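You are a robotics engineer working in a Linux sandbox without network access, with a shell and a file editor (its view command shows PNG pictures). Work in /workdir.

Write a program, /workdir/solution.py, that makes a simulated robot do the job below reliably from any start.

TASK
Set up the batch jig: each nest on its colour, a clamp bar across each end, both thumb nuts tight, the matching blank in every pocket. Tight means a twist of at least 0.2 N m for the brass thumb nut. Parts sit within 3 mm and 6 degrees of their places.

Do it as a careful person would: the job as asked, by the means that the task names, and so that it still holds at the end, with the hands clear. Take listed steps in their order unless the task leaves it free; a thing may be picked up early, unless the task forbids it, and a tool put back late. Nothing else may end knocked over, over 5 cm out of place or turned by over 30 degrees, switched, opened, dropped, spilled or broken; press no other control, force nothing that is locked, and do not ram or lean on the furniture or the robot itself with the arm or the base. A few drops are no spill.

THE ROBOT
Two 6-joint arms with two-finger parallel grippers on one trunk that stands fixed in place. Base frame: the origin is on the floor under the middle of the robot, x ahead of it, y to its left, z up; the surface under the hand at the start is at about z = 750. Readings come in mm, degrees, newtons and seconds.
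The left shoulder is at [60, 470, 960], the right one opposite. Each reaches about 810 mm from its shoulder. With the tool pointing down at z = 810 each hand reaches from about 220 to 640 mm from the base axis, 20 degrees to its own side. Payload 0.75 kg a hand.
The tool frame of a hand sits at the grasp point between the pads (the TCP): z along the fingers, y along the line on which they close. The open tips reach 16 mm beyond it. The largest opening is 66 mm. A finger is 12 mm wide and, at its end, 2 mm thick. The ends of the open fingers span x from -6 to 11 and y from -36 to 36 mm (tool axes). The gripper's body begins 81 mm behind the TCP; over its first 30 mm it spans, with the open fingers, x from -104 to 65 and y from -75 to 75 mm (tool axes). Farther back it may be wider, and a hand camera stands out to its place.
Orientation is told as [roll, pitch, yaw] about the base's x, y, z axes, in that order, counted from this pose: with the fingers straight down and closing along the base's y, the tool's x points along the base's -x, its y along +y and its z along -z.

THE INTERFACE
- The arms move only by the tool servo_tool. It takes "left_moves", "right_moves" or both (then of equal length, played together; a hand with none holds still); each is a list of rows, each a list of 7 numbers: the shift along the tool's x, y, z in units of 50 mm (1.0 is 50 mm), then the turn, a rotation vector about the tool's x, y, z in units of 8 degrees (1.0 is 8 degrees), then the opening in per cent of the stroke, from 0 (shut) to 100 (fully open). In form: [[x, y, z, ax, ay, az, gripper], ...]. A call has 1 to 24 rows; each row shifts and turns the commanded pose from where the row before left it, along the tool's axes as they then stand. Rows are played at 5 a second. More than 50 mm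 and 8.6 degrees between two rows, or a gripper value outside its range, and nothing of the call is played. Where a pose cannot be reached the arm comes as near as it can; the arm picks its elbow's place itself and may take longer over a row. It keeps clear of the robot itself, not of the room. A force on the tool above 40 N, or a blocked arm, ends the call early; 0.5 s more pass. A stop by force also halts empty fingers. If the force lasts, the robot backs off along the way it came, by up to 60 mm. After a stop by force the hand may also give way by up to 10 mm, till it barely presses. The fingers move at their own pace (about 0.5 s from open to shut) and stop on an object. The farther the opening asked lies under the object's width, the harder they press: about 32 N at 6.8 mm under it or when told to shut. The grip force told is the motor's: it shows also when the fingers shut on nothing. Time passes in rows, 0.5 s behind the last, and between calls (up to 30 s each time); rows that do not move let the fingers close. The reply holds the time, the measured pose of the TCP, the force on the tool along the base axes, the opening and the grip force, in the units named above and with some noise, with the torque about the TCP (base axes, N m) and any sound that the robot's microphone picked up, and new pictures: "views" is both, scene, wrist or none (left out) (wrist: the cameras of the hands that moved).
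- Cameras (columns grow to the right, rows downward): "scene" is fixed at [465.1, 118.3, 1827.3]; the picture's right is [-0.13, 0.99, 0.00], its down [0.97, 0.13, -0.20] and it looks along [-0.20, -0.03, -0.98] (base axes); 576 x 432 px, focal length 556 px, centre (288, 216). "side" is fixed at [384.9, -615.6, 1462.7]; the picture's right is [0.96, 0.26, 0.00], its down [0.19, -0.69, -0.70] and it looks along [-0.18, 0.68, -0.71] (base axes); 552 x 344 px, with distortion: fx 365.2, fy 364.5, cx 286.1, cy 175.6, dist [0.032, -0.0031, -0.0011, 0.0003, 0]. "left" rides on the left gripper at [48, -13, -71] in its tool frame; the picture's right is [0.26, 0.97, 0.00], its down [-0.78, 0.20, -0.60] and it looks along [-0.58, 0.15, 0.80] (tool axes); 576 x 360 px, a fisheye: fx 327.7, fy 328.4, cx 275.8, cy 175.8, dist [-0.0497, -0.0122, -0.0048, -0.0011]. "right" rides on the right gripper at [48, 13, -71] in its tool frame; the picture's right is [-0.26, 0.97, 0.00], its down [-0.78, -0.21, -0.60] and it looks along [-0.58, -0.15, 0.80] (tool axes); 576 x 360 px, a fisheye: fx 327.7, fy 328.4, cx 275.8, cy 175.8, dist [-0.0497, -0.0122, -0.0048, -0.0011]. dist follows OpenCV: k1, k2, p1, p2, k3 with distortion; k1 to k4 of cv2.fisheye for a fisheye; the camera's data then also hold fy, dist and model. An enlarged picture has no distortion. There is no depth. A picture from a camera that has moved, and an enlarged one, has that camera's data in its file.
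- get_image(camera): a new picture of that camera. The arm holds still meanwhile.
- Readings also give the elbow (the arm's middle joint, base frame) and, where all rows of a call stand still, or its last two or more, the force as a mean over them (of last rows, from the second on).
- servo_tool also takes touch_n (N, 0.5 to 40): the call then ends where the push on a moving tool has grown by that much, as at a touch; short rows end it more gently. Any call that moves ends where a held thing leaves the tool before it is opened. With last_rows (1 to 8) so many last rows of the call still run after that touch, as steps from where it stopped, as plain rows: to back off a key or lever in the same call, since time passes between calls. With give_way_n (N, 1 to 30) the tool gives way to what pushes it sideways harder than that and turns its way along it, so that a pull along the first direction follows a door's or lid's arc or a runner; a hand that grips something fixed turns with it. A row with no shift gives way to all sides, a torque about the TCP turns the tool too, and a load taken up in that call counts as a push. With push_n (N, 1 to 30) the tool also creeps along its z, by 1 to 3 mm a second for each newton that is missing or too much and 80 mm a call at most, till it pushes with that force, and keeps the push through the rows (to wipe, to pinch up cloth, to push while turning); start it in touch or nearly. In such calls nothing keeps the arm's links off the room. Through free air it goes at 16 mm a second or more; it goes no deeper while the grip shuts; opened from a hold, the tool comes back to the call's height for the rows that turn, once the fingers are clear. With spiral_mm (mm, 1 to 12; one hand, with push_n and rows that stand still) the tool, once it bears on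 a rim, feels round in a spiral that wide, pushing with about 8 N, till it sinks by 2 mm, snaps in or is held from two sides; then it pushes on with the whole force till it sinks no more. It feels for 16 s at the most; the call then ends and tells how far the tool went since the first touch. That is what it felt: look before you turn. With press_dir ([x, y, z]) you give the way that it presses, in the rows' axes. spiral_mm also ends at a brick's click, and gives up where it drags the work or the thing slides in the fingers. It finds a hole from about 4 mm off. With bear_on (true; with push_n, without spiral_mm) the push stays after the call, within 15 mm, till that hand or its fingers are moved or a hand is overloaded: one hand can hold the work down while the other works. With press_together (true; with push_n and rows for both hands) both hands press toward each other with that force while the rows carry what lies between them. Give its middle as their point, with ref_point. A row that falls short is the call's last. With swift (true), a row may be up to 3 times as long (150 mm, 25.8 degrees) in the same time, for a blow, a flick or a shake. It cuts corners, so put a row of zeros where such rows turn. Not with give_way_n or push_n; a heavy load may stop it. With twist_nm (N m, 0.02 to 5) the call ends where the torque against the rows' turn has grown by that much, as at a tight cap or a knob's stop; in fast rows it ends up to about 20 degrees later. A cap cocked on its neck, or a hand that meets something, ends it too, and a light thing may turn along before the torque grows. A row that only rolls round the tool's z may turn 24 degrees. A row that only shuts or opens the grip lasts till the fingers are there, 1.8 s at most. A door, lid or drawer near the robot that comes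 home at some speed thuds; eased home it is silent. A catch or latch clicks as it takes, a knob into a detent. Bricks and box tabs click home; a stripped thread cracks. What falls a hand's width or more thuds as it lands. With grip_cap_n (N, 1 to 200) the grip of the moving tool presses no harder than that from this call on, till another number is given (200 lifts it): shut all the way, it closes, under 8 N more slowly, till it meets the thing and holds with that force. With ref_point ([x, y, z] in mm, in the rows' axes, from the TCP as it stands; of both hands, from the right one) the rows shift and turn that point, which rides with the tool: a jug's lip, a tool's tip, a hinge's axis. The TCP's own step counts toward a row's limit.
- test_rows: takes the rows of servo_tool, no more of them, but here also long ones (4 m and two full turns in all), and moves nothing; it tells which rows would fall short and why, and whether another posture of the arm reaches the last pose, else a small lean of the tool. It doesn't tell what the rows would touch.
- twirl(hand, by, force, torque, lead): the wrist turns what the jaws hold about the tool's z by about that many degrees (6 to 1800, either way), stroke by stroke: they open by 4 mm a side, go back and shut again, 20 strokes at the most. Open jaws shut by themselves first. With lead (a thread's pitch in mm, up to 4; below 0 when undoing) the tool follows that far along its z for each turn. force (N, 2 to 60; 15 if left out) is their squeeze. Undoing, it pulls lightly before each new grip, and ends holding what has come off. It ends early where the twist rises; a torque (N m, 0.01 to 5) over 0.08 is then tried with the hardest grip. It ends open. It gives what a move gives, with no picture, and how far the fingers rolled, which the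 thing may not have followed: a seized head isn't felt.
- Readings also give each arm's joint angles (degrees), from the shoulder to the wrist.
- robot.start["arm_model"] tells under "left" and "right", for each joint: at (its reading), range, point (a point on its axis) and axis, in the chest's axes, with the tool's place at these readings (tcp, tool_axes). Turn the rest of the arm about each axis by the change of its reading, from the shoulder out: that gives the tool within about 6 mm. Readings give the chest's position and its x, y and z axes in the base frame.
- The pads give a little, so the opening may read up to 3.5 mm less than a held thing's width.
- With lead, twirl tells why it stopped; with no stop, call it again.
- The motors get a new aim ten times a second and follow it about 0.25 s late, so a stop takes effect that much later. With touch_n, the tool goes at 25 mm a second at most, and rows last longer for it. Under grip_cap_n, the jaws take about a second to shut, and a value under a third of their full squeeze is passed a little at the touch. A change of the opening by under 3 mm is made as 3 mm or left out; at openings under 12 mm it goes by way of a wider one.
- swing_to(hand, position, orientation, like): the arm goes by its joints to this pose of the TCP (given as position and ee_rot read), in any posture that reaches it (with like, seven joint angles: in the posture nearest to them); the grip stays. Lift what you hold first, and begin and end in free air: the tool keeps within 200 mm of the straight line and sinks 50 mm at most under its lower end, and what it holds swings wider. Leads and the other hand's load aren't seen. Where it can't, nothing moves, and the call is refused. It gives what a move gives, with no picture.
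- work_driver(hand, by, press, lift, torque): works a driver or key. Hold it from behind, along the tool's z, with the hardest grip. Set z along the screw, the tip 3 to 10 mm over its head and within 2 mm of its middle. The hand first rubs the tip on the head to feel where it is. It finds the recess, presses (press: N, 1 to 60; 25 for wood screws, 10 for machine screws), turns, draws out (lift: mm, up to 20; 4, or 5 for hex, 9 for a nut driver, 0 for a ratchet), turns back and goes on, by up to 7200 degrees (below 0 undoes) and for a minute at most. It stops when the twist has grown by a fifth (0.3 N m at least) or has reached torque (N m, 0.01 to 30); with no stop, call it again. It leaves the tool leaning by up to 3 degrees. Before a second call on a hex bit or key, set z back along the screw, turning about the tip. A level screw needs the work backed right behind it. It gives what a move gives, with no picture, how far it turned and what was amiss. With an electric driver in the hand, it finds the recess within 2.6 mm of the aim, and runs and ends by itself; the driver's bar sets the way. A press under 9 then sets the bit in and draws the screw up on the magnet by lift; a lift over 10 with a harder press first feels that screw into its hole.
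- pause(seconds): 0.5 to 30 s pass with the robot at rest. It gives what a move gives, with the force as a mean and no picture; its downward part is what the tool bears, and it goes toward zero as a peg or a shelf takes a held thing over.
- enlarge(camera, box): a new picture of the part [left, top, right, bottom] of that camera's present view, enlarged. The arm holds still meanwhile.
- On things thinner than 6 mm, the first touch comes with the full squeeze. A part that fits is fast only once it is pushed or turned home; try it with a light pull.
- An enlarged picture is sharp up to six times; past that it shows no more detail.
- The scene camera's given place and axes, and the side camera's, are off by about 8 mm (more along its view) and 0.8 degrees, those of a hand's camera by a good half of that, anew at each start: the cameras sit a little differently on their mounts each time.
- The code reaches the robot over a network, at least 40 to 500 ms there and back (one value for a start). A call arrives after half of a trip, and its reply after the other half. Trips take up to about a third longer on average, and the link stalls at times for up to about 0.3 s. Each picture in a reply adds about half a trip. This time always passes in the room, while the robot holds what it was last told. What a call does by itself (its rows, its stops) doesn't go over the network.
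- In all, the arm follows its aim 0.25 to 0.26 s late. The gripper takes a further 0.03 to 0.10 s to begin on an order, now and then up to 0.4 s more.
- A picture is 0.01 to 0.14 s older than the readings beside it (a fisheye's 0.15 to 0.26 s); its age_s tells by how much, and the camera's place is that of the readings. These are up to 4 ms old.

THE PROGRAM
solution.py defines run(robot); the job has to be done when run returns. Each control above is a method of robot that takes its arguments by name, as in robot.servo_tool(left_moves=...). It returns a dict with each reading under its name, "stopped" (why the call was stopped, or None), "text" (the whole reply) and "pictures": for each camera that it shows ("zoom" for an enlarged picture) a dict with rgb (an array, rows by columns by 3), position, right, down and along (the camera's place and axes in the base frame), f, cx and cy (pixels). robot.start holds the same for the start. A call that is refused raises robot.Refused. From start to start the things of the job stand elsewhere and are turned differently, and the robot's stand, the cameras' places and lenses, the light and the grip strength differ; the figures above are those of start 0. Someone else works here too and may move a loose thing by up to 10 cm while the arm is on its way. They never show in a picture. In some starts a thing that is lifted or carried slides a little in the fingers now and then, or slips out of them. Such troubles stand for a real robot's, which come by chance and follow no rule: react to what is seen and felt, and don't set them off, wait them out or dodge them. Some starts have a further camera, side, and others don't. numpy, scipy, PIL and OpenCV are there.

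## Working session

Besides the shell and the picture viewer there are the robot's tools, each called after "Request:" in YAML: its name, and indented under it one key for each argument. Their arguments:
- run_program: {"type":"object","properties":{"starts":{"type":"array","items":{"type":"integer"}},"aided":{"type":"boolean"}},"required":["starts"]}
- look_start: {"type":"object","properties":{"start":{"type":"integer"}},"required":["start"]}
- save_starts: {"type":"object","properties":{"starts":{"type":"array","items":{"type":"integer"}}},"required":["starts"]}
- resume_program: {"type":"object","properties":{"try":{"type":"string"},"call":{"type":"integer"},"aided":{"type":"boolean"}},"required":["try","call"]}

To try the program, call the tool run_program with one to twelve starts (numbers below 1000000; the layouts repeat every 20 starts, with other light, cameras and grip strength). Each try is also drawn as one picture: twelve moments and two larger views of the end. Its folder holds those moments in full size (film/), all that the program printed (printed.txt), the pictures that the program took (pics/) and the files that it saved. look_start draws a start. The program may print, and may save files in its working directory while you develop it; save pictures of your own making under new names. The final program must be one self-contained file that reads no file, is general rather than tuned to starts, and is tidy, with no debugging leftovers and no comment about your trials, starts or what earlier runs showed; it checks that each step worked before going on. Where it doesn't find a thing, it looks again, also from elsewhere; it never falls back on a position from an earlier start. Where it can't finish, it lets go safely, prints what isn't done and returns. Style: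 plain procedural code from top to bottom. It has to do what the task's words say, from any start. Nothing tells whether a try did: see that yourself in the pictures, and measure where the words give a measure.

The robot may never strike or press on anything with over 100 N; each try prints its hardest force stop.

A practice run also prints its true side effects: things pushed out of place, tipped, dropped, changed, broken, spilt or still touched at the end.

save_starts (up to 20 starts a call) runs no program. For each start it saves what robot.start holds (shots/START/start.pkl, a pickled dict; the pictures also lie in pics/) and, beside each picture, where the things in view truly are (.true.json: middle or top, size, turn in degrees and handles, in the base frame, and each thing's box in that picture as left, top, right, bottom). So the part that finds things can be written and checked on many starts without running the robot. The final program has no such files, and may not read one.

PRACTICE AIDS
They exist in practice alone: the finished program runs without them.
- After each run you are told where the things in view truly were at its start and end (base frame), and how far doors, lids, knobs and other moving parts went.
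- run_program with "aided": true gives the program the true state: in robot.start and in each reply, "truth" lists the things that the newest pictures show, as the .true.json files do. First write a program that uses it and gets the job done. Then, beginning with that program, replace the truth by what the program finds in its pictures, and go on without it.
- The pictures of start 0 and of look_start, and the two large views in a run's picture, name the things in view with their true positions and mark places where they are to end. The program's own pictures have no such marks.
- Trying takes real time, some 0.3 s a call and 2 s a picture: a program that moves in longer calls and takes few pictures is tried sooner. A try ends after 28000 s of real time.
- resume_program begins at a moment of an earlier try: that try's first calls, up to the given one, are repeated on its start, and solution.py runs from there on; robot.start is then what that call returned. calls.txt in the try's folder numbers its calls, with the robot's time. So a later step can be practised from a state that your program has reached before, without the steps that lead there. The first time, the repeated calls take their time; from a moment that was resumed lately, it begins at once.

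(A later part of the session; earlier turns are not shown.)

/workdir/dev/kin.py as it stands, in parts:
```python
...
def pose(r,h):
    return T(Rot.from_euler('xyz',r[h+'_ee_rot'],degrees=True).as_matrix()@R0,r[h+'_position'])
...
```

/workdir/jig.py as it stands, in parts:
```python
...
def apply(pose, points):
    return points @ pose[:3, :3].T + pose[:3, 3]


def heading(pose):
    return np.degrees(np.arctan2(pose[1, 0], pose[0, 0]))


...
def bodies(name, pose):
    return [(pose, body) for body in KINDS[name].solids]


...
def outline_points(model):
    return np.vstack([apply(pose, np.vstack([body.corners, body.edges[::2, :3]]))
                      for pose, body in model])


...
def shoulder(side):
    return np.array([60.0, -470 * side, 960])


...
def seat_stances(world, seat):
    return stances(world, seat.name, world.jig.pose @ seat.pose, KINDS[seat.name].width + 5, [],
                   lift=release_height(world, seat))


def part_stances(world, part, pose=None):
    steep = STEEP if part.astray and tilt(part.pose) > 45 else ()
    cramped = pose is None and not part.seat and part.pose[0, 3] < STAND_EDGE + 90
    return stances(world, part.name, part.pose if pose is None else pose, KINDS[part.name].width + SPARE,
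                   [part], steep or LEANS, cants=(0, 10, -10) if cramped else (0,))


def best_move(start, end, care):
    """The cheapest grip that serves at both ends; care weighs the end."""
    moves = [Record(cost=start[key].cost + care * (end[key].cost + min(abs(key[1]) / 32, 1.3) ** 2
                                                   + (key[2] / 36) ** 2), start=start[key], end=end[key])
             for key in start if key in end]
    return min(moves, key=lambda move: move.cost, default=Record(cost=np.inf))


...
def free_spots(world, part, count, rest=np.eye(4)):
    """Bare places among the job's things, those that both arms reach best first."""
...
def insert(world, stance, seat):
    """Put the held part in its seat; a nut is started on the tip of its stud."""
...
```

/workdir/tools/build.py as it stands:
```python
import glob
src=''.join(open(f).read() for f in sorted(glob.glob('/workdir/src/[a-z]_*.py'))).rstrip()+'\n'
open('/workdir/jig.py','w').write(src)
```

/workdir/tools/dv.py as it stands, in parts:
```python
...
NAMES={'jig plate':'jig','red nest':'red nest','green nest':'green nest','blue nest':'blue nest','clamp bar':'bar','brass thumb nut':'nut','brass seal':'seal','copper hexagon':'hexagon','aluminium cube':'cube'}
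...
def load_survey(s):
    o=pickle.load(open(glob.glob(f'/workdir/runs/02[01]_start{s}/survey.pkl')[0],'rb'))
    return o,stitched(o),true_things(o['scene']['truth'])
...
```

```bash
cd /workdir; grep -E "survey -> jig|seat_sighting -> nut|free_rolls|tighten -> " runs/029_start5/log.txt | cut -c1-200; awk '$1>=1058 && $1<=1114' runs/029_start5/log.txt | cut -c1-210 | head -40;  awk '$1>=1239' runs/029_start5/log.txt | cut -c1-210 | grep -v "^      " | head -70
```

```text
 113  190.4 survey -> jig [542.1  47.1 750. ] h-90.1 t0.0 true [540.0, 40.0] z750.0 yaw -90.0 tilt 0
 585  790.0   seat_sighting -> nut score 0.74 share 0.76 lie [ 0.03  1.34  5.28  1.   -0.15  0.5 ] IN true [540.0, -44.0] z791.0 yaw 18.0 tilt 0 
 585  790.0   free_rolls -> (-50, 40) ('right', 16, 0) q [42. 61. 38. -2. 66. -5.] 
 589  795.2   seat_sighting -> nut score 0.77 share 0.78 lie [-0.54  1.25  5.22  0.02 -1.13  0.21] IN true [540.0, -44.0] z791.0 yaw 18.0 tilt 0 
 834 1101.7 survey -> jig [540.8  46.2 750. ] h-90.9 t0.0 true [538.0, 39.0] z750.0 yaw -91.0 tilt 0
 834 1101.7   free_rolls -> (-60, 20) ('right', 16, 0) q [ 41.  60.  40.   2.  66. -22.] 
 838 1117.5   seat_sighting -> nut score 0.74 share 0.76 lie [-1.21  0.93  1.44  0.61 -0.5   0.15] IN true [537.0, -45.0] z788.0 yaw 79.0 tilt 0 
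1058 1391.8 survey -> jig [540.1  45.8 750. ] h-91.3 t0.0 true [538.0, 39.0] z750.0 yaw -91.0 tilt 0
1058 1391.8   free_rolls -> (-50, 40) ('right', 16, 0) q [43. 58. 43. -3. 63. -4.] 
1062 1407.4   seat_sighting -> nut score 0.74 share 0.75 lie [-0.48  0.73 -1.41  0.08 -0.7  -0.23] IN true [536.0, -45.0] z785.0 yaw -126.0 tilt 0 
1114 1473.3   seat_sighting -> nut score 0.75 share 0.76 lie [-0.25  0.26 -1.41  0.15 -0.7  -0.33] IN true [535.0, -46.0] z784.0 yaw 62.0 tilt 0 
1114 1473.3 tighten -> done (56 calls 0.8s)
1166 1542.2   seat_sighting -> nut score 0.83 share 0.85 lie [ 0.33  0.37  7.69  0.29  0.04 -0.54] IN true [535.0, -46.0] z784.0 yaw 62.0 tilt 0 
1166 1542.2   free_rolls -> (-160, 160) ('left', 0, 0) q [ 36.  61.  37.  -1.  81. 126.] 
1170 1548.0   seat_sighting -> nut score 0.74 share 0.75 lie [-0.27 -0.01  6.75  0.22  0.07  0.45] IN true [535.0, -46.0] z784.0 yaw 62.0 tilt 0 
1239 1689.5   seat_sighting -> nut score 0.76 share 0.78 lie [ 0.75  0.1   1.22 -0.17  0.46  0.18] IN true [535.0, -46.0] z784.0 yaw 62.0 tilt 0 
1239 1689.5 tighten -> done (73 calls 0.8s)
1347 1840.5 survey -> jig [528.9   4.3 750. ] h-94.5 t0.0 true [527.0, -3.0] z750.0 yaw -94.0 tilt 0
1378 1868.5 survey -> jig [528.9   4.3 750. ] h-94.5 t0.0 true [527.0, -3.0] z750.0 yaw -94.0 tilt 0
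1406 1903.7 survey -> jig [528.9   4.3 750. ] h-94.5 t0.0 true [527.0, -3.0] z750.0 yaw -94.0 tilt 0
1429 1932.7 survey -> jig [528.9   4.3 750. ] h-94.5 t0.0 true [527.0, -3.0] z750.0 yaw -94.0 tilt 0
1452 1961.6 survey -> jig [528.9   4.3 750. ] h-94.5 t0.0 true [527.0, -3.0] z750.0 yaw -94.0 tilt 0
1552 2106.8 survey -> jig [528.9   4.3 750. ] h-94.5 t0.0 true [527.0, -3.0] z750.0 yaw -94.0 tilt 0
1576 2129.4 survey -> jig [528.9   4.3 750. ] h-94.5 t0.0 true [527.0, -3.0] z750.0 yaw -94.0 tilt 0
1058 1391.8 survey -> jig [540.1  45.8 750. ] h-91.3 t0.0 true [538.0, 39.0] z750.0 yaw -91.0 tilt 0
1058 1391.8 tighten  
1058 1391.8   free_rolls -> (-50, 40) ('right', 16, 0) q [43. 58. 43. -3. 63. -4.] 
1062 1407.4   find_jig -> reach 0 share 0.66 n 1409 moved [-0.44  0.32  1.41 -0.55 -0.05 -0.1 ] 
1062 1407.4   seat_sighting -> nut score 0.74 share 0.75 lie [-0.48  0.73 -1.41  0.08 -0.7  -0.23] IN true [536.0, -45.0] z785.0 yaw -126.0 tilt 0 
1065 1412.2     approach -> miss [ 0.08 -0.45 -0.28 -0.01  0.11  0.05] 
1067 1414.6   take_nut -> q5 -50 M -0.02 at [536.3 -41.3 811.5] gap 26.2 F [-3.7, -2.9, -0.5] off [ 0.18 -0.92 -0.75] 
1068 1417.4     STOPPED servo_tool stopped in row 6 (right hand): the torque grew by the amount asked; the commanded pose is now the measured one
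1068 1417.4   play_rows -> q5 11 M -0.07 at [534.6 -40.7 811.9] gap 24.7 F [0.3, -0.3, 1.0] {'twist_nm': 0.15}  
1072 1422.8     approach -> miss [-0.45  0.49  0.01 -0.11 -0.08  0.11] 
1074 1425.2   take_nut -> q5 -50 M -0.00 at [536.4 -40.6 809.6] gap 25.7 F [-0.3, 0.3, -0.4] off [ 0.22 -0.18 -2.64] 
1075 1426.2     swing -> q5 -47 M 0.10 at [536.4 -40.6 809.5] gap 25.7 F [1.5, 1.3, 0.9] 
1076 1427.3     swing -> q5 -43 M 0.10 at [536.4 -40.6 809.5] gap 25.5 F [2.9, 2.1, 3.1] 
1077 1428.4     swing -> q5 -40 M 0.07 at [536.1 -40.7 809.8] gap 25.3 F [2.1, 0.3, -0.1] 
1078 1429.6     swing -> q5 -37 M 0.12 at [536.1 -40.7 809.8] gap 25.3 F [0.2, -0.4, 0.3] 
1079 1430.7     swing -> q5 -33 M 0.06 at [536.  -40.7 809.9] gap 25.2 F [0.1, 0.1, -0.4] 
1080 1431.8     swing -> q5 -30 M 0.04 at [536.  -40.7 809.8] gap 25.0 F [2.1, 0.0, 0.7] 
1081 1432.9     swing -> q5 -26 M 0.06 at [535.9 -40.7 809.9] gap 24.8 F [-0.6, 0.7, -0.3] 
1082 1434.0     swing -> q5 -22 M 0.06 at [535.8 -40.7 809.9] gap 24.8 F [-1.0, -0.5, -0.6] 
1082 1434.0   wrench -> 0.12 
1090 1443.7     approach -> miss [ 0.19  0.75  1.14 -0.01  0.21  0.04] 
1092 1446.0   take_nut -> q5 -50 M 0.01 at [535.8 -41.1 810.5] gap 25.7 F [-1.3, -3.1, 0.4] off [-0.32 -0.65 -1.77] (10 calls 0.0s)
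1093 1448.8     STOPPED servo_tool stopped in row 6 (right hand): the torque grew by the amount asked; the commanded pose is now the measured one
1093 1448.8   play_rows -> q5 9 M -0.06 at [534.8 -40.5 810.1] gap 24.7 F [2.0, 2.4, -0.1] {'twist_nm': 0.15}  
1099 1456.5     approach -> miss [-0.33  0.21  0.01  0.15  0.14 -0.25] 
1101 1458.9   take_nut -> q5 -50 M 0.01 at [536.1 -41.8 810.9] gap 25.7 F [1.0, -0.2, 1.3] off [-0.04 -1.44 -1.39] 
1102 1460.0     swing -> q5 -47 M 0.14 at [536.  -41.9 810.8] gap 25.7 F [0.3, 0.2, 0.3] 
1103 1461.1     swing -> q5 -44 M 0.18 at [535.9 -41.9 810.8] gap 25.5 F [-0.7, -0.9, 0.7] 
1104 1462.2     swing -> q5 -40 M 0.22 at [535.8 -41.8 810.7] gap 25.5 F [-0.7, -0.7, 1.0] 
1105 1463.3     swing -> q5 -37 M 0.28 at [535.7 -41.7 810.8] gap 25.3 F [-2.9, -3.5, 0.2] 
1106 1464.4     swing -> q5 -34 M 0.33 at [535.5 -41.7 810.9] gap 25.3 F [-1.8, -1.8, -0.2] 
1106 1464.4   wrench -> 0.33 
1114 1473.3   find_jig -> reach 0 share 0.65 n 1355 moved [ 0.17 -0.38  0.16 -0.19 -0.03 -0.06] 
1114 1473.3   seat_sighting -> nut score 0.75 share 0.76 lie [-0.25  0.26 -1.41  0.15 -0.7  -0.33] IN true [535.0, -46.0] z784.0 yaw 62.0 tilt 0 
1114 1473.3 tighten -> done (56 calls 0.8s)
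1114 1473.3 plan  
1114 1473.3 plan -> nut STAGE [412.4 109.4 750. ] h-105.0 t0.0 cost 3.31 | ('right', -29, 0) q [ 57.  62.  48.  10.  44. 152.] 
1114 1473.3 pick nut [ 475.4 -453.5  750. ] h15.6 t0.0 ('right', -29, 0) q [  5.  49.  74.  -9.  86. -11.]
1239 1689.5   find_jig -> reach 0 share 0.66 n 748 moved [ 0.28 -0.05  0.63  0.16 -0.86  0.06] 
1239 1689.5   seat_sighting -> nut score 0.76 share 0.78 lie [ 0.75  0.1   1.22 -0.17  0.46  0.18] IN true [535.0, -46.0] z784.0 yaw 62.0 tilt 0 
1239 1689.5 tighten -> done (73 calls 0.8s)
1239 1689.5 plan  
1239 1689.5 plan -> cube SEAT [47.  0.] cost 7.79 | ('right', 40, 0) q [ 36.  63.  47.  37.  53. -75.] 
1239 1689.5 pick cube [415.5  -8.9 750. ] h-12.8 t0.0 ('right', 40, 0) q [ 67.  54.  67. -51.  60. 103.]
1246 1702.6   locate -> True [417.5  -8.5 751.3] h-12.5 t0.7 true [415.0, -17.0] z750.0 yaw -13.0 tilt 0 
1249 1706.7   approach -> miss [ 0.05  0.32 -0.24 -0.27 -0.19  0.1 ] 
1250 1707.8   lower -> short -2.59 drift [-1.17 -2.4 ] F [0.4, -1.3, 1.1] 
1253 1711.4 pick -> True gap 22.8 (14 calls 0.2s)
1253 1711.4 insert  
1255 1713.7       REFUSED swing_to {'hand': 'right', 'position': [532.9, -10.4, 898.3], 'orientation': [-5.3, -37.3, 95.3], 'like': [36.0, 53.8, 0.0, 42.5, 32.3, 61.9, -67.5]} it found no way there; nothing mov
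1260 1721.0   measure_hold -> change [ 0.6  -0.14  0.3  -0.13 -0.06  0.54] share 0.90 gap 22.8 true [536.0, -7.0] z820.0 yaw 90.0 tilt 1 
1261 1721.0   find_jig -> reach 0 share 0.73 n 906 moved [-0.76 -0.32  0.54 -0.83  0.31  0.15] 
1266 1728.1   approach -> miss [-0.67  0.34 -0.35  0.05 -0.09 -0.04] 
1268 1729.4   measure_hold -> change [ 4.23  0.01  1.06  0.37 12.53 -2.52] share 0.66 gap 22.8 true [537.0, -9.0] z778.0 yaw 89.0 tilt 1 
1269 1729.4   find_jig -> reach 0 share 0.59 n 1028 moved [ 0.02  0.23  0.18  0.21 -0.11 -0.4 ] 
1269 1729.4   find_jig -> reach 20 share 0.24 n 1081 moved [-15.23   4.26  -2.32   3.02  -1.37   3.74] 
1269 1729.4   sideways -> 4.93 [ 4.   -0.09 14.41  0.6  12.38 -2.66] 
1271 1734.6   approach -> miss [ 0.58  0.23 -0.3  -0.18  0.47  0.06] 
1273 1736.1   measure_hold -> change [ 6.21 -2.    2.23  0.11  5.58 -1.51] share 0.58 gap 22.8 true [536.0, -16.0] z774.0 yaw 91.0 tilt 12 
1274 1736.1   find_jig -> reach 0 share 0.63 n 842 moved [ 0.15 -0.53 -0.5  -0.11 -0.05  0.34] 
1274 1736.1   sideways -> 6.42 [ 5.58 -1.77 16.33 -0.1   5.97 -1.84] 
1280 1744.9   approach -> miss [-5.91  1.31  0.72 -0.46 -0.52 -0.04] 
1282 1746.3   measure_hold -> change [ 6.09  0.49  7.54 -1.14 -3.58 -0.54] share 0.57 gap 23.0 true [533.0, -19.0] z774.0 yaw 94.0 tilt 18 
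1283 1746.3   find_jig -> reach 0 share 0.58 n 858 moved [ 0.9  -0.89  0.03 -0.   -0.07 -0.62] 
1283 1746.3   find_jig -> reach 20 share 0.24 n 885 moved [-5.8  -9.59  0.26  2.27 -0.42 12.37] 
1283 1746.3   sideways -> 11.91 [11.59  0.85 26.24 -0.67 -4.24  0.39] 
1289 1755.4   approach -> miss [-13.03   3.7    1.64  -0.67  -0.71  -0.91] 
1291 1756.7   measure_hold -> change [ 0.67 -1.03 -2.52 -0.97 -5.45 -2.94] share 0.61 gap 23.0 true [529.0, -22.0] z774.0 yaw 94.0 tilt 14 
1292 1756.7   find_jig -> reach 0 share 0.62 n 865 moved [ 2.51 -1.75 -0.38 -0.04  0.05 -1.1 ] 
1292 1756.7   sideways -> 11.58 [11.18  1.54 22.   -1.1  -6.1  -0.49] 
1298 1765.3   approach -> miss [-6.19  3.07  2.01 -0.26 -0.24 -0.48] 
1300 1766.7   measure_hold -> change [ 0.79 -1.6  -1.43 -0.11  1.87  0.9 ] share 0.77 gap 23.0 true [527.0, -27.0] z774.0 yaw 95.0 tilt 2 
1301 1766.7   find_jig -> reach 0 share 0.59 n 877 moved [ 2.92 -0.47  0.06  0.11  0.01 -0.41] 
1301 1766.7   find_jig -> reach 20 share 0.59 n 877 moved [ 2.91 -0.46  0.05  0.12  0.01 -0.42] 
1301 1766.7   sideways -> 9.70 [ 9.    1.4  16.33 -0.11  1.29  1.93] 
1302 1770.4   lower -> short 9.84 drift [-0.33 -0.34] F [-3.6, 4.9, 26.6] 
1303 1787.5     play_rows -> q5 -92 M 0.06 at [532.8 -29.4 799.6] gap 23.0 F [-2.1, 2.5, 7.7] {'push_n': 4, 'spiral_mm': 3, 'press_dir': [0.784138070957123, -0.02762596090232001, 0.619971202524654]}  
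1303 1787.5   feel_for_pocket -> moved [1.89 9.17 0.  ] 
1304 1788.8   lower -> short 9.87 drift [-0.62  1.95] F [-19.1, -5.2, 29.3] 
1308 1792.3   measure_hold -> change [-0.79 -0.91  2.47 -0.52 -1.04 -1.28] share 0.65 gap 23.0 true [528.0, -25.0] z774.0 yaw 93.0 tilt 1 
1309 1792.3   find_jig -> reach 0 share 0.58 n 742 moved [ 0.01 -0.08  0.09  0.01 -0.01 -0.1 ] 
1309 1792.3   find_jig -> reach 20 share 0.58 n 742 moved [ 0.02 -0.07  0.09  0.01 -0.01 -0.11] 
1315 1801.8   approach -> miss [-5.71  2.89  1.13 -0.44 -0.14 -0.46] 
1317 1803.2   measure_hold -> change [ 2.86 -0.51 -1.14  2.05  0.75  0.86] share 0.59 gap 23.0 true [524.0, -31.0] z774.0 yaw 95.0 tilt 2 
1318 1803.2   find_jig -> reach 0 share 0.57 n 857 moved [ 3.55 -1.   -0.   -0.01  0.04 -0.41] 
1318 1803.2   find_jig -> reach 20 share 0.28 n 853 moved [  7.42 -11.87   0.54  -0.65   0.01   5.16] 
1318 1803.2   sideways -> 11.24 [10.64  1.32 16.9   2.    0.45  1.78] 
1324 1812.9   approach -> miss [-3.31  1.64  0.27 -0.29 -0.07  0.  ] 
1326 1814.3   measure_hold -> change [ 8.86  1.76 -1.31  0.23  7.58 -1.33] share 0.65 gap 23.0 true [522.0, -39.0] z774.0 yaw 93.0 tilt 0 
1327 1814.3   find_jig -> reach 0 share 0.38 n 752 moved [ 5.99 -1.11 -0.53 -0.23  0.26 -0.05] 
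1327 1814.3   find_jig -> reach 20 share 0.24 n 662 moved [ 9.13 20.34  0.04 -1.83  0.05  5.24] 
1327 1814.3   TROUBLE in insert : the jig is not where it was
1327 1814.3 PRINT Looking again: the jig is not where it was
1331 1821.4 survey  
1347 1840.5   look_closer -> [ 494.96 -239.36  750.  ] ['hexagon 0.72 [ 497. -239.]'] 
1347 1840.5 survey -> jig [528.9   4.3 750. ] h-94.5 t0.0 true [527.0, -3.0] z750.0 yaw -94.0 tilt 0
1347 1840.5 set_aside  
1347 1840.5   put_down  
1357 1853.8     approach -> miss [  0.06 -21.47  27.21   2.61   0.94   0.42] 
1358 1854.9     lower -> short -12.14 drift [1.66 1.66] F [-8.7, -10.5, 27.8] 
1359 1856.0     lower -> short -7.38 drift [0.15 0.51] F [-9.4, -11.8, 29.8] 
1360 1857.0     lower -> short -4.39 drift [0.74 0.56] F [-9.3, -12.5, 31.6] 
1361 1858.1     lower -> short -1.43 drift [0.44 0.74] F [-10.0, -12.7, 34.0] 
1361 1858.1     TROUBLE in put_down : the cube finds no ground
1361 1858.1 PRINT Looking again: the cube finds no ground
1365 1863.2 survey  
1378 1868.5 survey -> jig [528.9   4.3 750. ] h-94.5 t0.0 true [527.0, -3.0] z750.0 yaw -94.0 tilt 0
1378 1868.5 set_aside  
```

```bash
cd /workdir; cat tools/an19.py; python - <<'E'
import sys; sys.path.insert(0,'tools')
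from dv import *
W=pickle.load(open('view/worlds.pkl','rb'))
print(type(W))
for k,w in (W.items() if isinstance(W,dict) else enumerate(W)):
    w=pickle.loads(w) if isinstance(w,bytes) else w
    out=[]
    for x in (-84,84):
        p=apply(w.jig.pose,np.array([x,0,0.]))
        out.append(min(norm((shoulder(s)-p)[:2]) for s in (1,-1)))
    far=max(min(norm((shoulder(s)-apply(w.jig.pose,np.array([x,y,0.])))[:2]) for s in (1,-1)) for x in (-47,0,47) for y in (-45,0,45))
    print(k,w.jig.pose[:2,3].round(),round(heading(w.jig.pose)),np.round(out),round(far))
E
```

```text
from dv import *
W=pickle.load(open('/workdir/view/worlds.pkl','rb')); tot=0;N=0
for s in range(100,120) if len(sys.argv)<2 else map(int,sys.argv[1:]):
    world=W[s]; world.handled=set()
    t0=time.time(); out=[]
    try:
      for n in range(40):
        left=[s_ for s_ in world.seats if not s_.part]
        if not left: break
        b=plan(world,[s_ for s_ in left if s_.stage==left[0].stage]); m=b.move
        lean=m.start.key[1]; out.append('%s%s%s%d/%d%s:%.1f'%(b.part.name[:1] if 'nest' not in b.part.name else b.part.name[0].upper(),'>' if b.seat else '~',m.start.arm.name[0].upper(),lean,-m.start.key[2],'c' if abs(m.start.take-m.start.grip).max()>.01 else '',m.cost))
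        b.part.pose=m.end.pose; tot+=m.cost; N+=1
        if b.seat: b.seat.part=b.part; b.part.seat=b.seat
    except Trouble as e: out.append('TROUBLE %s'%e)
    print(s,'%.0fs'%(time.time()-t0),len(out),' '.join(o for o in out if '~' in o or 'TRO' in o or 'c:' in o or float(o.split(':')[1])>1.5),flush=True)
print(tot,N)
<class 'dict'>
100 [440. 190.] -90 [428. 526.] 536
101 [440. 140.] -90 [453. 562.] 568
102 [490. 190.] -90 [473. 563.] 577
103 [390. 190.] -90 [384. 491.] 498
104 [390.  90.] -90 [443. 569.] 568
105 [540.  40.] -90 [592. 642.] 700
106 [469. 116.] 2 [483. 605.] 606
107 [440.  40.] -90 [514. 571.] 628
108 [490. 190.] -90 [473. 563.] 577
109 [490. 140.] -90 [495. 597.] 606
110 [390.  90.] -90 [443. 569.] 568
111 [490.  40.] -90 [552. 605.] 663
112 [313. 148.] -88 [345. 480.] 474
113 [440.  90.] -90 [482. 600.] 602
114 [340. 190.] -90 [342. 459.] 461
115 [490. 190.] -90 [473. 563.] 577
116 [440. 190.] -90 [428. 526.] 536
117 [363.  38.] -3 [480. 583.] 577
118 [440. 140.] -90 [453. 562.] 568
119 [490. -10.] -90 [585. 571.] 661
```

```bash
cd /workdir; grep -H -E "left the tool|has slipped" runs/02[3-9]*/log.txt runs/030*/log.txt | grep -v PRINT | grep -v "TROUBLE in swing" | cut -c1-170; cat tools/calls.py; python tools/calls.py 029_start11 1312 1324; python tools/calls.py 029_start11 1780 1792
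```

```text
runs/024_start7/log.txt: 303  399.7       STOPPED swing_to stopped (right hand): the held thing left the tool; the commanded pose is now the measured one
runs/024_start7/log.txt:jig.Trouble: the right arm was stopped: stopped (right hand): the held thing left the tool; the commanded pose is now the measured one
runs/026_start0/log.txt: 121  138.8       STOPPED swing_to stopped (left hand): the held thing left the tool; the commanded pose is now the measured one
runs/026_start10/log.txt: 412  404.5     STOPPED swing_to stopped (right hand): the held thing left the tool; the commanded pose is now the measured one
runs/026_start2/log.txt: 411  487.7     TROUBLE in measure_hold : the nut has slipped
runs/026_start6/log.txt: 436  539.9       STOPPED swing_to stopped (right hand): the held thing left the tool; the commanded pose is now the measured one
runs/026_start6/log.txt: 643  800.9         STOPPED swing_to stopped (right hand): the held thing left the tool; the commanded pose is now the measured one
runs/029_start11/log.txt:1322 1602.0         STOPPED swing_to stopped (right hand): the held thing left the tool; the commanded pose is now the measured one
runs/029_start11/log.txt:1790 2097.0       STOPPED swing_to stopped (right hand): the held thing left the tool; the commanded pose is now the measured one
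from dv import *
run,a,b,h=sys.argv[1],int(sys.argv[2]),int(sys.argv[3]),sys.argv[4]
C=pickle.load(open(rundir(run)+'/calls.pkl','rb'))
arm=Record(name=h,side=-1 if h=='left' else 1)
for n,name,k,r in C:
    if a<=n<=b and h+'_position' in r:
        note(arm,r); aim=np.delete(k['like'],2) if 'like' in k else None
        print(n,name[:5],r['clock'],r[h+'_position'],arm.joints,'aim-q',(aim-arm.joints) if aim is not None else '',r[h+'_wrist_force'])Traceback (most recent call last):
  File "/workdir/tools/calls.py", line 2, in <module>
    run,a,b,h=sys.argv[1],int(sys.argv[2]),int(sys.argv[3]),sys.argv[4]
                                                            ~~~~~~~~^^^
IndexError: list index out of range
Traceback (most recent call last):
  File "/workdir/tools/calls.py", line 2, in <module>
    run,a,b,h=sys.argv[1],int(sys.argv[2]),int(sys.argv[3]),sys.argv[4]
                                                            ~~~~~~~~^^^
IndexError: list index out of range
```

```bash
cd /workdir; python tools/calls.py 029_start11 1316 1324 right; python tools/calls.py 029_start11 1784 1792 right;  for x in "026_start0 116 122 left" "026_start10 406 413 right" "026_start6 430 437 right" "026_start6 637 644 right" "024_start7 298 304 right" "026_start2 402 411 left" ; do echo $x; python tools/calls.py $x; done | cut -c1-170; for s in 026_start0 026_start10 026_start6 024_start7 026_start2; do grep -B6 -E "left the tool|has slipped" runs/$s/log.txt | grep -E " pick [a-z]" | cut -c1-120; done
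```

```text
1322 swing 1602.0 [329.7, -498.7, 1073.8] [ -6.59 -15.89 104.26   0.7   92.72  36.94] aim-q [ 60.93  60.27 -43.82   3.6  -23.79  87.6 ] [1.8, 0.3, 2.4]
1323 pause 1603.2 [328.6, -498.6, 1073.1] [ -6.58 -16.   104.51   0.68  92.74  36.94] aim-q  [1.9, -0.7, -0.3]
1324 pause 1604.5 [328.5, -498.6, 1073.0] [ -6.53 -15.98 104.51   0.6   92.78  36.99] aim-q  [2.2, 0.2, 0.6]
1784 swing 2089.9 [546.5, -216.6, 831.3] [ 38.49  48.83  62.97 -33.18  72.99 103.94] aim-q [-0.15 -0.51 -1.16 -0.35  0.13  0.5 ] [-5.0, -3.6, 0.8]
1785 swing 2090.9 [542.3, -216.0, 800.4] [ 39.02  51.98  63.44 -34.22  71.31 105.87] aim-q [ 0.32 -0.48 -0.01 -0.51 -0.14  0.49] [1.7, 0.3, 1.2]
1786 swing 2091.8 [542.1, -215.7, 783.6] [ 39.09  53.74  63.51 -34.69  69.82 106.98] aim-q [ 0.25 -0.52 -0.05 -0.37 -0.13  0.37] [0.6, 1.2, 0.9]
1787 servo 2093.0 [542.3, -215.8, 783.4] [ 39.13  53.76  63.59 -34.94  69.73 107.32] aim-q  [0.4, 0.7, 1.8]
1788 swing 2094.0 [540.5, -216.1, 784.2] [ 39.19  53.75  63.4  -34.6   70.45 106.98] aim-q [-0.01 -2.51 -0.77 -0.33 -0.05 -0.21] [-1.0, -0.2, -3.5]
1789 swing 2095.0 [540.5, -215.8, 819.9] [ 39.24  50.16  63.1  -34.    73.67 104.68] aim-q [-0.07 -2.47 -0.88 -0.22  0.1  -0.12] [-1.1, 0.3, -3.3]
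1790 swing 2097.0 [501.2, -24.9, 865.2] [ 50.96  47.83  56.89 -22.3   55.35  40.65] aim-q [  4.47   5.94 -25.93  21.58  10.01 -47.97] [2.1, 0.5, 1.3]
1791 pause 2098.2 [501.9, -26.7, 864.5] [ 50.86  47.84  57.   -22.49  55.48  40.7 ] aim-q  [0.4, 1.0, -0.2]
1792 pause 2099.4 [501.8, -26.8, 864.3] [ 50.89  47.87  57.   -22.6   55.53  40.8 ] aim-q  [0.9, 1.0, -0.7]
026_start0 116 122 left
116 swing 132.7 [390.2, 431.0, 780.8] [  7.89  19.36 124.73  -3.3   35.71   7.38] aim-q [-0.24 -0.19  0.13 -0.25 -0.21 -0.18] [1.3, 0.2, 0.4]
117 swing 133.6 [390.7, 431.2, 767.9] [  7.84  21.62 124.67  -3.47  33.6    7.33] aim-q [-0.19 -0.36  0.32 -0.09 -0.33 -0.13] [0.5, -1.2, 2.0]
118 servo 135.0 [390.7, 431.3, 767.4] [  7.83  21.66 124.76  -3.5   33.37   7.26] aim-q  [1.3, -1.0, 4.7]
119 swing 135.9 [393.5, 431.4, 777.7] [  7.82  20.14 124.28  -3.56  35.08   7.24] aim-q [ 0.13 -1.68 -0.63  0.11 -0.17  0.14] [-0.2, 0.5, -2.8]
120 swing 136.8 [392.9, 432.0, 813.6] [  7.93  14.25 123.79  -3.61  41.21   7.44] aim-q [ 0.02 -1.53 -0.87  0.2   0.16 -0.12] [0.2, 0.4, -3.1]
121 swing 138.8 [395.8, 187.3, 865.9] [ 41.53  23.76  95.22  -3.63  60.77 -49.74] aim-q [ 0.05 -0.38 -1.07  0.1   0.23 -0.74] [2.0, -1.3, -0.2]
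122 pause 139.9 [395.8, 187.4, 865.8] [ 41.52  23.76  95.25  -3.63  60.75 -49.75] aim-q  [1.2, -1.2, 0.4]
026_start10 406 413 right
406 swing 400.9 [387.1, 0.6, 830.9] [ 56.13  63.17  29.33  -2.68  93.61 -74.7 ] aim-q [ 0.2  -0.96  0.64 -0.22 -0.55  0.21] [1.2, 0.5, 0.9]
407 pause 401.9 [386.8, 0.0, 829.0] [ 56.15  63.09  29.88  -2.75  93.28 -74.66] aim-q  [0.9, 0.9, 0.4]
410 swing 403.1 [387.7, -0.6, 826.8] [ 56.08  61.66  33.06  -2.87  90.71 -74.65] aim-q [ 0.14 -1.02  1.49  0.22 -1.58  0.13] [1.4, 2.6, 11.3]
411 swing 403.9 [387.6, -0.4, 827.8] [ 56.09  61.29  33.6   -2.84  90.33 -74.74] aim-q [-0.12 -2.56 -1.18 -0.03  0.58 -0.12] [-2.4, -4.5, -15.0]
412 swing 404.5 [388.4, 0.0, 837.1] [ 56.07  60.84  32.69  -2.91  91.4  -74.73] aim-q [-0.1  -2.33 -0.89  0.04  0.34 -0.2 ] [-3.0, -5.0, -0.1]
413 pause 405.6 [388.5, 0.1, 837.2] [ 56.08  60.73  32.88  -2.93  91.23 -74.72] aim-q  [-2.9, -5.1, -0.5]
026_start6 430 437 right
430 swing 533.6 [383.2, 104.1, 819.1] [60.45 59.32 41.89  0.67 56.37  1.44] aim-q [ 0.38 -0.44 -0.74 -0.21  0.43 -0.08] [0.3, 0.1, 4.7]
431 swing 534.6 [387.3, 104.3, 846.2] [59.78 57.91 39.56  2.07 59.61  2.07] aim-q [-0.29 -2.29 -1.54 -0.06  0.39  0.75] [-0.8, 0.0, -0.3]
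432 swing 535.7 [383.1, 105.4, 823.0] [60.55 59.54 40.66  0.51 57.46  2.09] aim-q [ 0.23 -0.68 -0.27  0.1  -0.17 -0.67] [0.4, 0.2, 0.3]
433 pause 537.0 [382.6, 105.6, 822.0] [60.6  59.47 41.01  0.53 57.08  2.02] aim-q  [1.2, 1.3, 0.6]
436 swing 539.9 [380.2, 103.5, 846.6] [60.74 58.96 36.86  0.3  63.46  2.05] aim-q [ 0.32 -2.71 -0.77  0.25 -0.8  -0.07] [-0.9, -2.2, 0.7]
437 pause 541.2 [380.3, 103.3, 845.3] [60.72 59.09 36.82  0.32 63.46  2.03] aim-q  [-1.9, -2.1, 0.7]
026_start6 637 644 right
637 swing 793.0 [497.7, -423.6, 838.4] [ 5.62 31.76 87.78  1.01 68.94 10.64] aim-q [ 0.19 -0.44 -1.16 -0.01  0.39  0.31] [-3.8, -1.2, -1.1]
638 pause 794.3 [498.0, -423.6, 838.6] [ 5.62 31.8  87.68  1.01 69.01 10.63] aim-q  [-3.8, -0.4, -0.1]
640 swing 796.8 [375.9, -420.1, 843.4] [  8.16  12.86 118.57   1.56  57.21  12.95] aim-q [ 0.57 -1.39 -0.01 -0.25 -0.    0.62] [2.2, -0.4, -1.5]
641 pause 798.0 [375.5, -419.8, 843.3] [  8.22  12.83 118.66   1.56  57.17  12.92] aim-q  [3.0, -0.5, -1.9]
643 swing 800.9 [491.9, -321.3, 834.7] [18.15 35.35 82.15  2.05 71.6  23.  ] aim-q [ 1.34  1.73 -5.68 -0.1   1.88  1.36] [3.3, 1.1, -1.1]
644 pause 802.2 [491.3, -322.9, 834.9] [17.99 35.15 82.49  2.04 71.47 22.93] aim-q  [4.3, 1.3, -0.5]
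024_start7 298 304 right
298 swing 394.4 [446.3, -44.9, 866.7] [47.34 42.73 62.19  1.26 64.35  1.36] aim-q [-0.24 -0.78 -0.85  0.11 -0.18 -0.34] [-0.7, -2.0, -0.5]
299 swing 395.5 [435.4, -39.9, 824.2] [48.05 46.3  63.78  2.72 60.99  1.99] aim-q [ 0.35 -0.49  0.08  0.07 -0.32  0.39] [-0.1, -0.9, 6.9]
300 swing 396.7 [433.1, -42.7, 829.0] [48.17 46.18 62.88  2.24 63.47  1.25] aim-q [-1.07 -4.37 -1.58 -0.9   0.52 -0.25] [1.3, 7.1, -18.8]
301 swing 397.8 [433.3, -41.5, 827.9] [48.22 45.81 63.9   2.32 61.88  2.  ] aim-q [ 0.17 -0.14 -0.07  0.44 -1.39  0.37] [-3.5, -5.7, 13.1]
302 swing 398.9 [441.3, -40.9, 846.1] [47.82 44.67 62.55  1.8  62.92  1.46] aim-q [-0.89 -2.56 -1.4  -0.13  0.09 -0.48] [-0.5, 0.2, 0.0]
303 swing 399.7 [448.9, -43.7, 853.5] [47.14 44.19 62.09  1.57 62.97  1.39] aim-q [ 1.09  1.79  1.59  1.52 -3.46  0.95] [1.1, 1.1, 0.2]
026_start2 402 411 left
402 swing 479.8 [488.1, 272.9, 825.8] [ 24.71  33.11  87.63   0.04  59.35 -67.92] aim-q [ 0.26 -0.05  0.17  0.23 -0.87  0.09] [-3.7, 2.4, 11.5]
403 swing 480.8 [487.7, 272.9, 826.3] [ 24.73  33.    87.72   0.04  59.37 -67.9 ] aim-q [-0.06 -2.43 -1.19  0.08  0.58  0.03] [2.4, -1.4, -8.2]
404 swing 481.8 [487.5, 272.9, 834.9] [ 24.73  32.01  87.62   0.06  60.24 -67.9 ] aim-q [-0.06 -1.94 -1.33  0.05  0.45  0.04] [-0.6, 0.7, -2.4]
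405 pause 483.1 [487.8, 272.8, 835.4] [ 24.74  31.96  87.6    0.02  60.22 -67.87] aim-q  [-0.1, 0.1, -3.4]
408 swing 485.3 [489.9, 270.1, 851.5] [ 25.13  30.8   86.18  -0.51  62.45 -67.14] aim-q [ 0.47 -1.94 -1.16 -0.24  0.26  0.3 ] [0.3, 0.0, -2.3]
409 swing 486.4 [488.1, 272.0, 830.0] [ 24.61  32.66  87.53   0.58  59.71 -67.78] aim-q [-0.31 -0.25 -0.32  0.08  0.16 -0.47] [0.7, -1.0, 0.7]
410 pause 487.7 [489.2, 274.6, 828.4] [ 24.29  32.87  87.49   0.52  59.67 -67.87] aim-q  [-0.3, -0.7, 1.4]
 108  124.1 pick red nest [389.3 413.3 750. ] h1.7 t0.0 left lean 0 off 0 q [  9.  22. 124.  -3.  34.   8.]
```

```bash
cd /workdir; grep -H "seat_sighting" runs/029*/log.txt runs/030*/log.txt | sed -e 's/runs\///; s/\/log.txt//' | python3 -c "
import sys,re
rows=[]
for l in sys.stdin:
    m=re.search(r'^(\S+):\s*(\d+).*-> (.*) score (\S+) share (\S+) lie \[(.*)\] (IN|OUT) true \[(.*)\] z(\S+) yaw (\S+) tilt (\S+)',l)
    if not m: continue
    lie=[float(x) for x in m[6].split()]
    home={'bar':774,'nut':784}.get(m[3],764)
    rows.append((m[3],m[1],int(m[2]),float(m[4]),lie,m[7],float(m[9])-home,float(m[11])))
import collections
for name in ['nest','bar','nut','cube','hexagon','seal']:
    R=[r for r in rows if r[0].endswith(name)]
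    print(name,len(R))
    for r in R:
        if r[5]=='OUT' or r[3]<.55 or abs(r[4][2]-r[6])>1.8 or name=='seal': print('   ',r[1],r[2],r[3],r[4],r[5],'true dz',r[6],'tilt',r[7])
" | cut -c1-140 | head -150
```

```text
nest 26
bar 15
    029_start13 216 0.79 [-0.5, 0.03, -1.9, -0.74, 2.18, 0.38] IN true dz 0.0 tilt 0.0
nut 48
    029_start11 442 0.77 [-0.62, 0.31, 5.96, -0.3, 0.9, -0.25] IN true dz 0.0 tilt 0.0
    029_start11 446 0.8 [-0.18, -0.75, 6.43, -0.59, 0.91, 0.01] IN true dz 0.0 tilt 0.0
    029_start13 449 0.83 [0.23, -0.19, 7.42, 0.16, 0.48, -0.34] IN true dz 0.0 tilt 0.0
    029_start13 453 0.82 [0.08, -0.48, 6.82, -0.01, 0.23, -0.09] IN true dz 0.0 tilt 0.0
    029_start15 423 0.78 [-0.9, -0.43, 8.97, -0.04, 0.51, -0.27] IN true dz 0.0 tilt 0.0
    029_start15 427 0.77 [-0.55, -0.54, 9.16, -0.55, 0.73, -0.15] IN true dz 0.0 tilt 0.0
    029_start15 484 0.76 [-1.03, -1.36, 3.51, -0.6, 0.75, 0.35] IN true dz 0.0 tilt 0.0
    029_start17 409 0.81 [1.11, 0.46, 5.29, 0.45, -0.12, 0.28] IN true dz -34.0 tilt 0.0
    029_start17 416 0.8 [-0.17, 0.57, 8.88, 0.98, -0.18, -0.23] IN true dz -34.0 tilt 0.0
    029_start17 477 0.8 [-0.37, 1.01, 3.02, 1.39, -0.35, 0.09] IN true dz -34.0 tilt 0.0
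    029_start17 500 0.79 [0.4, 0.65, 1.29, 1.17, -1.1, -0.03] IN true dz -34.0 tilt 0.0
    029_start17 526 0.78 [0.22, 0.14, 0.28, 0.83, -1.04, -0.55] IN true dz -34.0 tilt 0.0
    029_start17 563 0.81 [1.09, 1.0, 4.98, 0.42, -0.43, 0.52] IN true dz 7.0 tilt 0.0
    029_start18 413 0.79 [-0.71, 0.46, 8.59, 0.15, 1.09, 0.16] IN true dz 0.0 tilt 0.0
    029_start18 417 0.83 [-0.67, -0.01, 8.66, -0.0, 0.72, 0.18] IN true dz 0.0 tilt 0.0
    029_start19 409 0.82 [-0.01, 0.86, 6.96, -0.3, -0.02, -0.39] IN true dz 0.0 tilt 0.0
    029_start19 416 0.72 [-0.9, 0.35, 5.52, 0.07, 0.4, 0.35] IN true dz 0.0 tilt 0.0
    029_start5 838 0.74 [-1.21, 0.93, 1.44, 0.61, -0.5, 0.15] IN true dz 4.0 tilt 0.0
    029_start5 1062 0.74 [-0.48, 0.73, -1.41, 0.08, -0.7, -0.23] IN true dz 1.0 tilt 0.0
    029_start5 1166 0.83 [0.33, 0.37, 7.69, 0.29, 0.04, -0.54] IN true dz 0.0 tilt 0.0
    029_start5 1170 0.74 [-0.27, -0.01, 6.75, 0.22, 0.07, 0.45] IN true dz 0.0 tilt 0.0
cube 27
    029_start17 783 0.93 [0.51, -0.29, 3.08, -0.67, -0.74, -0.14] OUT true dz 0.0 tilt 0.0
    029_start17 801 0.52 [-0.29, -1.21, -2.99, 0.86, 0.6, 0.5] IN true dz 0.0 tilt 0.0
hexagon 30
    029_start15 597 0.88 [0.12, -1.78, 4.41, -1.39, -0.76, -0.22] OUT true dz 0.0 tilt 0.0
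    029_start15 615 0.5 [-0.14, 0.92, 11.91, -2.69, 0.88, 1.67] OUT true dz 0.0 tilt 0.0
    029_start17 1033 0.65 [0.07, -0.72, 5.07, -1.1, 1.84, -0.49] OUT true dz 0.0 tilt 0.0
    029_start17 1051 0.37 [0.15, 1.64, -3.31, -1.7, -1.31, -0.05] IN true dz 0.0 tilt 0.0
seal 40
    029_start11 1367 0.0 [0.0, 0.0, 0.0, 0.0, 0.0, 0.0] IN true dz -14.0 tilt 0.0
    029_start11 1367 0.0 [0.0, 0.0, 0.0, 0.0, 0.0, 0.0] IN true dz -14.0 tilt 0.0
    029_start11 1370 0.41 [1.05, -0.36, 9.24, -0.12, 0.75, -0.05] OUT true dz -14.0 tilt 0.0
    029_start11 1370 0.62 [-0.09, -2.01, -2.55, 0.74, -0.51, -0.01] IN true dz -14.0 tilt 0.0
    029_start11 1776 0.87 [-0.64, 0.07, 1.56, 1.1, -0.45, 0.34] IN true dz 2.0 tilt 1.0
    029_start11 1815 0.18 [0.12, -0.98, 7.79, -0.81, -3.01, -0.28] OUT true dz 2.0 tilt 1.0
    029_start11 1826 0.19 [-0.61, -0.59, 8.98, -4.02, 2.15, 0.25] OUT true dz 2.0 tilt 1.0
    029_start13 1370 0.85 [-0.49, 0.62, -0.63, 0.4, 1.0, 1.0] IN true dz 1.0 tilt 2.0
    029_start17 956 0.78 [0.0, 1.47, 0.56, 4.04, -1.83, -0.39] OUT true dz 1.0 tilt 1.0
    029_start17 974 0.16 [1.01, 1.92, -2.07, -2.47, 3.42, 0.34] OUT true dz 1.0 tilt 1.0
    029_start17 974 0.8 [1.34, -2.68, 2.05, -0.49, -0.51, -1.01] OUT true dz 1.0 tilt 1.0
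    029_start17 1260 0.88 [-0.38, 0.1, 1.9, -0.75, 0.46, -0.55] IN true dz 0.0 tilt 1.0
    029_start17 1868 0.8 [0.55, -0.35, 2.7, 0.33, -0.67, 1.76] OUT true dz 2.0 tilt 1.0
    029_start17 1886 0.92 [0.17, 0.79, 2.78, 3.8, 0.88, 0.46] OUT true dz 2.0 tilt 1.0
    029_start17 1886 0.23 [0.24, -0.85, 8.33, -3.28, -5.88, -0.07] OUT true dz 2.0 tilt 1.0
    029_start17 1992 0.8 [-0.07, -0.46, 0.51, -0.13, -0.35, 0.1] IN true dz 0.0 tilt 0.0
    029_start17 3464 0.87 [-0.01, 0.06, 4.28, 1.0, 4.34, 1.04] OUT true dz 2.0 tilt 6.0
    029_start17 3482 0.79 [1.76, -1.33, 1.45, -1.0, 2.17, 0.3] IN true dz 2.0 tilt 6.0
    029_start17 3486 0.63 [-0.7, -0.0, -0.34, -0.94, -1.41, -0.15] IN true dz 0.0 tilt 0.0
    029_start17 3486 0.67 [0.15, -0.77, 2.85, -0.77, 1.21, -0.02] OUT true dz 2.0 tilt 6.0
    029_start17 3486 0.75 [-1.1, 0.48, 1.03, -2.28, -0.62, 0.16] IN true dz 0.0 tilt 1.0
    029_start17 3489 0.81 [1.66, -0.74, 1.26, 0.16, 1.52, 0.76] IN true dz 2.0 tilt 6.0
    029_start18 724 0.89 [-0.04, -0.04, 3.57, 1.31, -0.49, 0.64] OUT true dz 2.0 tilt 1.0
    029_start18 739 0.86 [0.12, -0.51, 4.77, 1.19, -0.78, -0.77] OUT true dz 2.0 tilt 1.0
    029_start18 739 0.27 [-2.67, -0.48, 3.16, -0.43, -1.4, 0.18] OUT true dz 2.0 tilt 1.0
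    029_start18 1043 0.87 [0.04, 0.35, 1.91, 1.2, 1.31, -0.12] IN true dz 1.0 tilt 1.0
    029_start18 1712 0.87 [-0.62, 0.12, 2.04, 1.75, 0.77, -0.33] IN true dz 2.0 tilt 2.0
    029_start18 2692 0.87 [-0.64, 0.7, 1.26, 1.55, 2.07, -0.17] IN true dz 1.0 tilt 1.0
    029_start18 2698 0.78 [0.18, 0.32, 0.96, 2.15, -0.08, -0.1] IN true dz 1.0 tilt 1.0
    029_start18 2698 0.76 [-1.01, 0.3, 1.42, 1.15, -0.37, -0.17] IN true dz 1.0 tilt 1.0
    029_start18 2698 0.83 [0.63, -0.22, 2.06, 2.43, -1.14, 0.02] IN true dz 2.0 tilt 2.0
    029_start19 876 0.86 [0.29, 0.16, 3.26, -0.08, -2.2, -0.14] OUT true dz 2.0 tilt 2.0
    029_start19 891 0.89 [-0.23, -0.4, 5.13, 1.9, 0.38, 0.75] OUT true dz 2.0 tilt 2.0
    029_start19 891 0.19 [-0.24, -0.96, 7.2, -2.15, -2.79, 0.04] OUT true dz 2.0 tilt 2.0
    029_start19 979 0.87 [-0.26, 0.54, 1.06, 0.97, 0.78, 0.01] IN true dz 0.0 tilt 0.0
    029_start19 1379 0.93 [1.01, -0.32, 0.43, -0.23, -0.51, -0.01] IN true dz 1.0 tilt 1.0
    029_start19 1434 0.81 [-1.24, -0.1, 1.32, -0.48, 1.28, -0.66] IN true dz 2.0 tilt 0.0
    029_start19 1440 0.92 [1.04, -0.32, 0.71, 1.31, 1.26, -0.14] IN true dz 0.0 tilt 0.0
    029_start19 1440 0.88 [-0.41, -0.38, 1.32, 1.42, 0.92, -0.12] IN true dz 1.0 tilt 1.0
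    029_start19 1440 0.9 [-0.48, -0.39, 1.76, 1.23, 0.68, -0.03] IN true dz 2.0 tilt 0.0
```

```bash
cd /workdir; cat > tools/an42.py <<'E'
from dv import *
w=pickle.load(open('runs/029_start16/ck/0364.pkl','rb'))
print(w.bounds,[ (p.name,p.pose[:2,3].round(),round(heading(p.pose))) for p in w.parts if not p.seat])
seat=[s for s in w.seats if not s.done][0]; print(seat.name,seat.pose[:3,3])
end=seat_stances(w,seat); print('end',{k:round(v.cost,1) for k,v in end.items()})
part=[p for p in w.parts if p.name=='bar' and not p.seat][0]
st=part_stances(w,part); print('start',{k:round(v.cost,1) for k,v in st.items()})
sp=free_spots(w,part,48)
for s in sp:
    b=part_stances(w,part,s); print(s[:2,3].round(),round(heading(s)),len(b),round(best_move(st,b,.5).cost,1),round(best_move(b,end,2).cost,1))
E
python tools/an42.py
```

```text
(array([ 273.38, -353.92]), array([521.24, 526.19])) [('cube', array([297., 196.]), 58), ('nut', array([ 285., -153.]), 0), ('seal', array([313., 129.]), 0), ('cube', array([303., -65.]), 45), ('cube', array([ 361., -224.]), 46), ('seal', array([363., -84.]), 1), ('bar', array([ 504., -297.]), 79), ('nut', array([ 360., -329.]), 4), ('hexagon', array([435.,  18.]), 50), ('seal', array([380., -19.]), -2), ('hexagon', array([284., -12.]), 16), ('hexagon', array([500.,  -6.]), 13)]
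bar [84.  0. 24.]
end {('left', 0, 0): np.float64(1.3), ('left', 0, -22): np.float64(0.1), ('left', 0, -40): np.float64(0.6), ('left', 8, 0): np.float64(1.5), ('left', 8, -22): np.float64(0.0), ('left', 8, -40): np.float64(0.5), ('left', -8, 0): np.float64(1.5), ('left', -8, -22): np.float64(0.1), ('left', -8, -40): np.float64(0.8), ('left', 16, 0): np.float64(1.3), ('left', 16, -22): np.float64(0.2), ('left', 16, -40): np.float64(1.4), ('left', -16, 0): np.float64(1.4), ('left', -16, -22): np.float64(0.4), ('left', -16, -40): np.float64(1.5), ('left', 23, 0): np.float64(1.5), ('left', 23, -22): np.float64(0.2), ('left', 23, -40): np.float64(1.4), ('left', -23, 0): np.float64(1.5), ('left', -23, -22): np.float64(0.6), ('left', -23, -40): np.float64(1.6), ('left', 29, 0): np.float64(1.7), ('left', 29, -22): np.float64(0.7), ('left', 29, -40): np.float64(1.6), ('left', -29, 0): np.float64(1.6), ('left', -29, -22): np.float64(0.6), ('left', -29, -40): np.float64(1.7), ('left', 35, 0): np.float64(1.6), ('left', 35, -22): np.float64(0.9), ('left', 35, -40): np.float64(1.7), ('left', 40, 0): np.float64(1.7), ('left', 40, -22): np.float64(0.7), ('left', 40, -40): np.float64(2.0)}
start {}
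[321.  18.] 90 40 inf 1.1
[321.   6.] 105 47 inf 1.3
[309.  42.] 105 48 inf 1.1
[321.   6.] 120 30 inf 2.2
[357.  30.] 15 56 inf 1.0
[321.  42.] 120 49 inf 1.0
[333.  30.] 0 50 inf 1.2
[453. -66.] 120 42 inf 2.3
[429. -78.] 105 46 inf 2.4
[ 417. -102.] 120 35 inf 5.9
[453. -66.] 150 51 inf 2.5
[345.  30.] 165 58 inf 1.1
[417. -78.] 90 40 inf 3.6
[441. -90.] 135 51 inf 2.7
[ 333. -126.] 150 42 inf 2.5
[465. -66.] 105 46 inf 3.5
[405. -66.] 75 5 inf 7.3
[ 321. -150.] 90 26 inf 2.9
[ 357. -138.] 135 47 inf 4.1
[333.  54.] 135 47 inf 0.9
[ 357. -150.] 120 25 inf 6.0
[ 417. -114.] 105 42 inf 6.7
[ 453. -102.] 120 36 inf 4.4
[ 333. -114.] 165 24 inf 6.6
[453. -66.] 165 43 inf 4.1
[ 405. -114.] 90 43 inf 5.7
[453. -78.] 90 43 inf 5.2
[ 369. -138.] 150 43 inf 5.8
[ 453. -102.] 150 43 inf 5.2
[441. -66.] 75 35 inf 7.9
[ 465. -102.] 105 34 inf 5.7
[ 441. -126.] 135 40 inf 5.5
[453. -54.] 0 28 inf 6.9
[ 405. -102.] 75 36 inf 7.5
[ 429. -138.] 120 37 inf 5.4
[ 321. -162.] 75 31 inf 6.2
[ 321. -186.] 90 11 inf inf
[ 369. -126.] 165 34 inf 9.2
[333.  54.] 150 28 inf 1.1
[ 417. -150.] 105 36 inf 6.4
[ 441. -114.] 90 36 inf 7.5
[417. -66.] 60 11 inf inf
[ 393. -162.] 135 35 inf 6.5
[ 393. -174.] 120 37 inf 6.6
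[ 405. -150.] 90 32 inf inf
[ 453. -102.] 165 35 inf 10.4
[ 405. -150.] 150 32 inf 9.0
[ 465. -138.] 120 33 inf 7.6
```

```bash
cd /workdir; ls shots | head -50 | tr '\n' ' '; ls shots/16 2>/dev/null; python - <<'E'
import sys; sys.path.insert(0,'tools')
from dv import *
for s in range(100,120):
    o,v,T=load_survey(s)
    L=o['scene']['truth']
    jig=[p for n,p in T if n=='jig'][0]
    far=outline_points(bodies('jig',jig)[:1])[:,0].max()
    pm=max(outline_points(bodies(n,p))[:,0].max() for n,p in T if n!='jig')
    print(s,'far %.0f parts %.0f'%(far,pm),[(t['name'],t['centre'],t.get('size'),t['yaw']) for t in L if t['name'] not in NAMES])
E
```

```text
0 1 10 11 12 13 14 15 16 17 18 19 2 3 4 5 6 7 8 9 pics
start.pkl
100 far 518 parts 526 []
101 far 518 parts 526 []
102 far 568 parts 578 []
103 far 468 parts 475 []
104 far 468 parts 465 []
105 far 618 parts 626 []
106 far 585 parts 589 []
107 far 518 parts 526 []
108 far 568 parts 574 []
109 far 568 parts 576 []
110 far 468 parts 475 []
111 far 568 parts 565 []
112 far 395 parts 419 []
113 far 518 parts 541 []
114 far 418 parts 421 []
115 far 568 parts 597 []
116 far 518 parts 537 []
117 far 480 parts 478 []
118 far 518 parts 527 []
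119 far 568 parts 571 []
```

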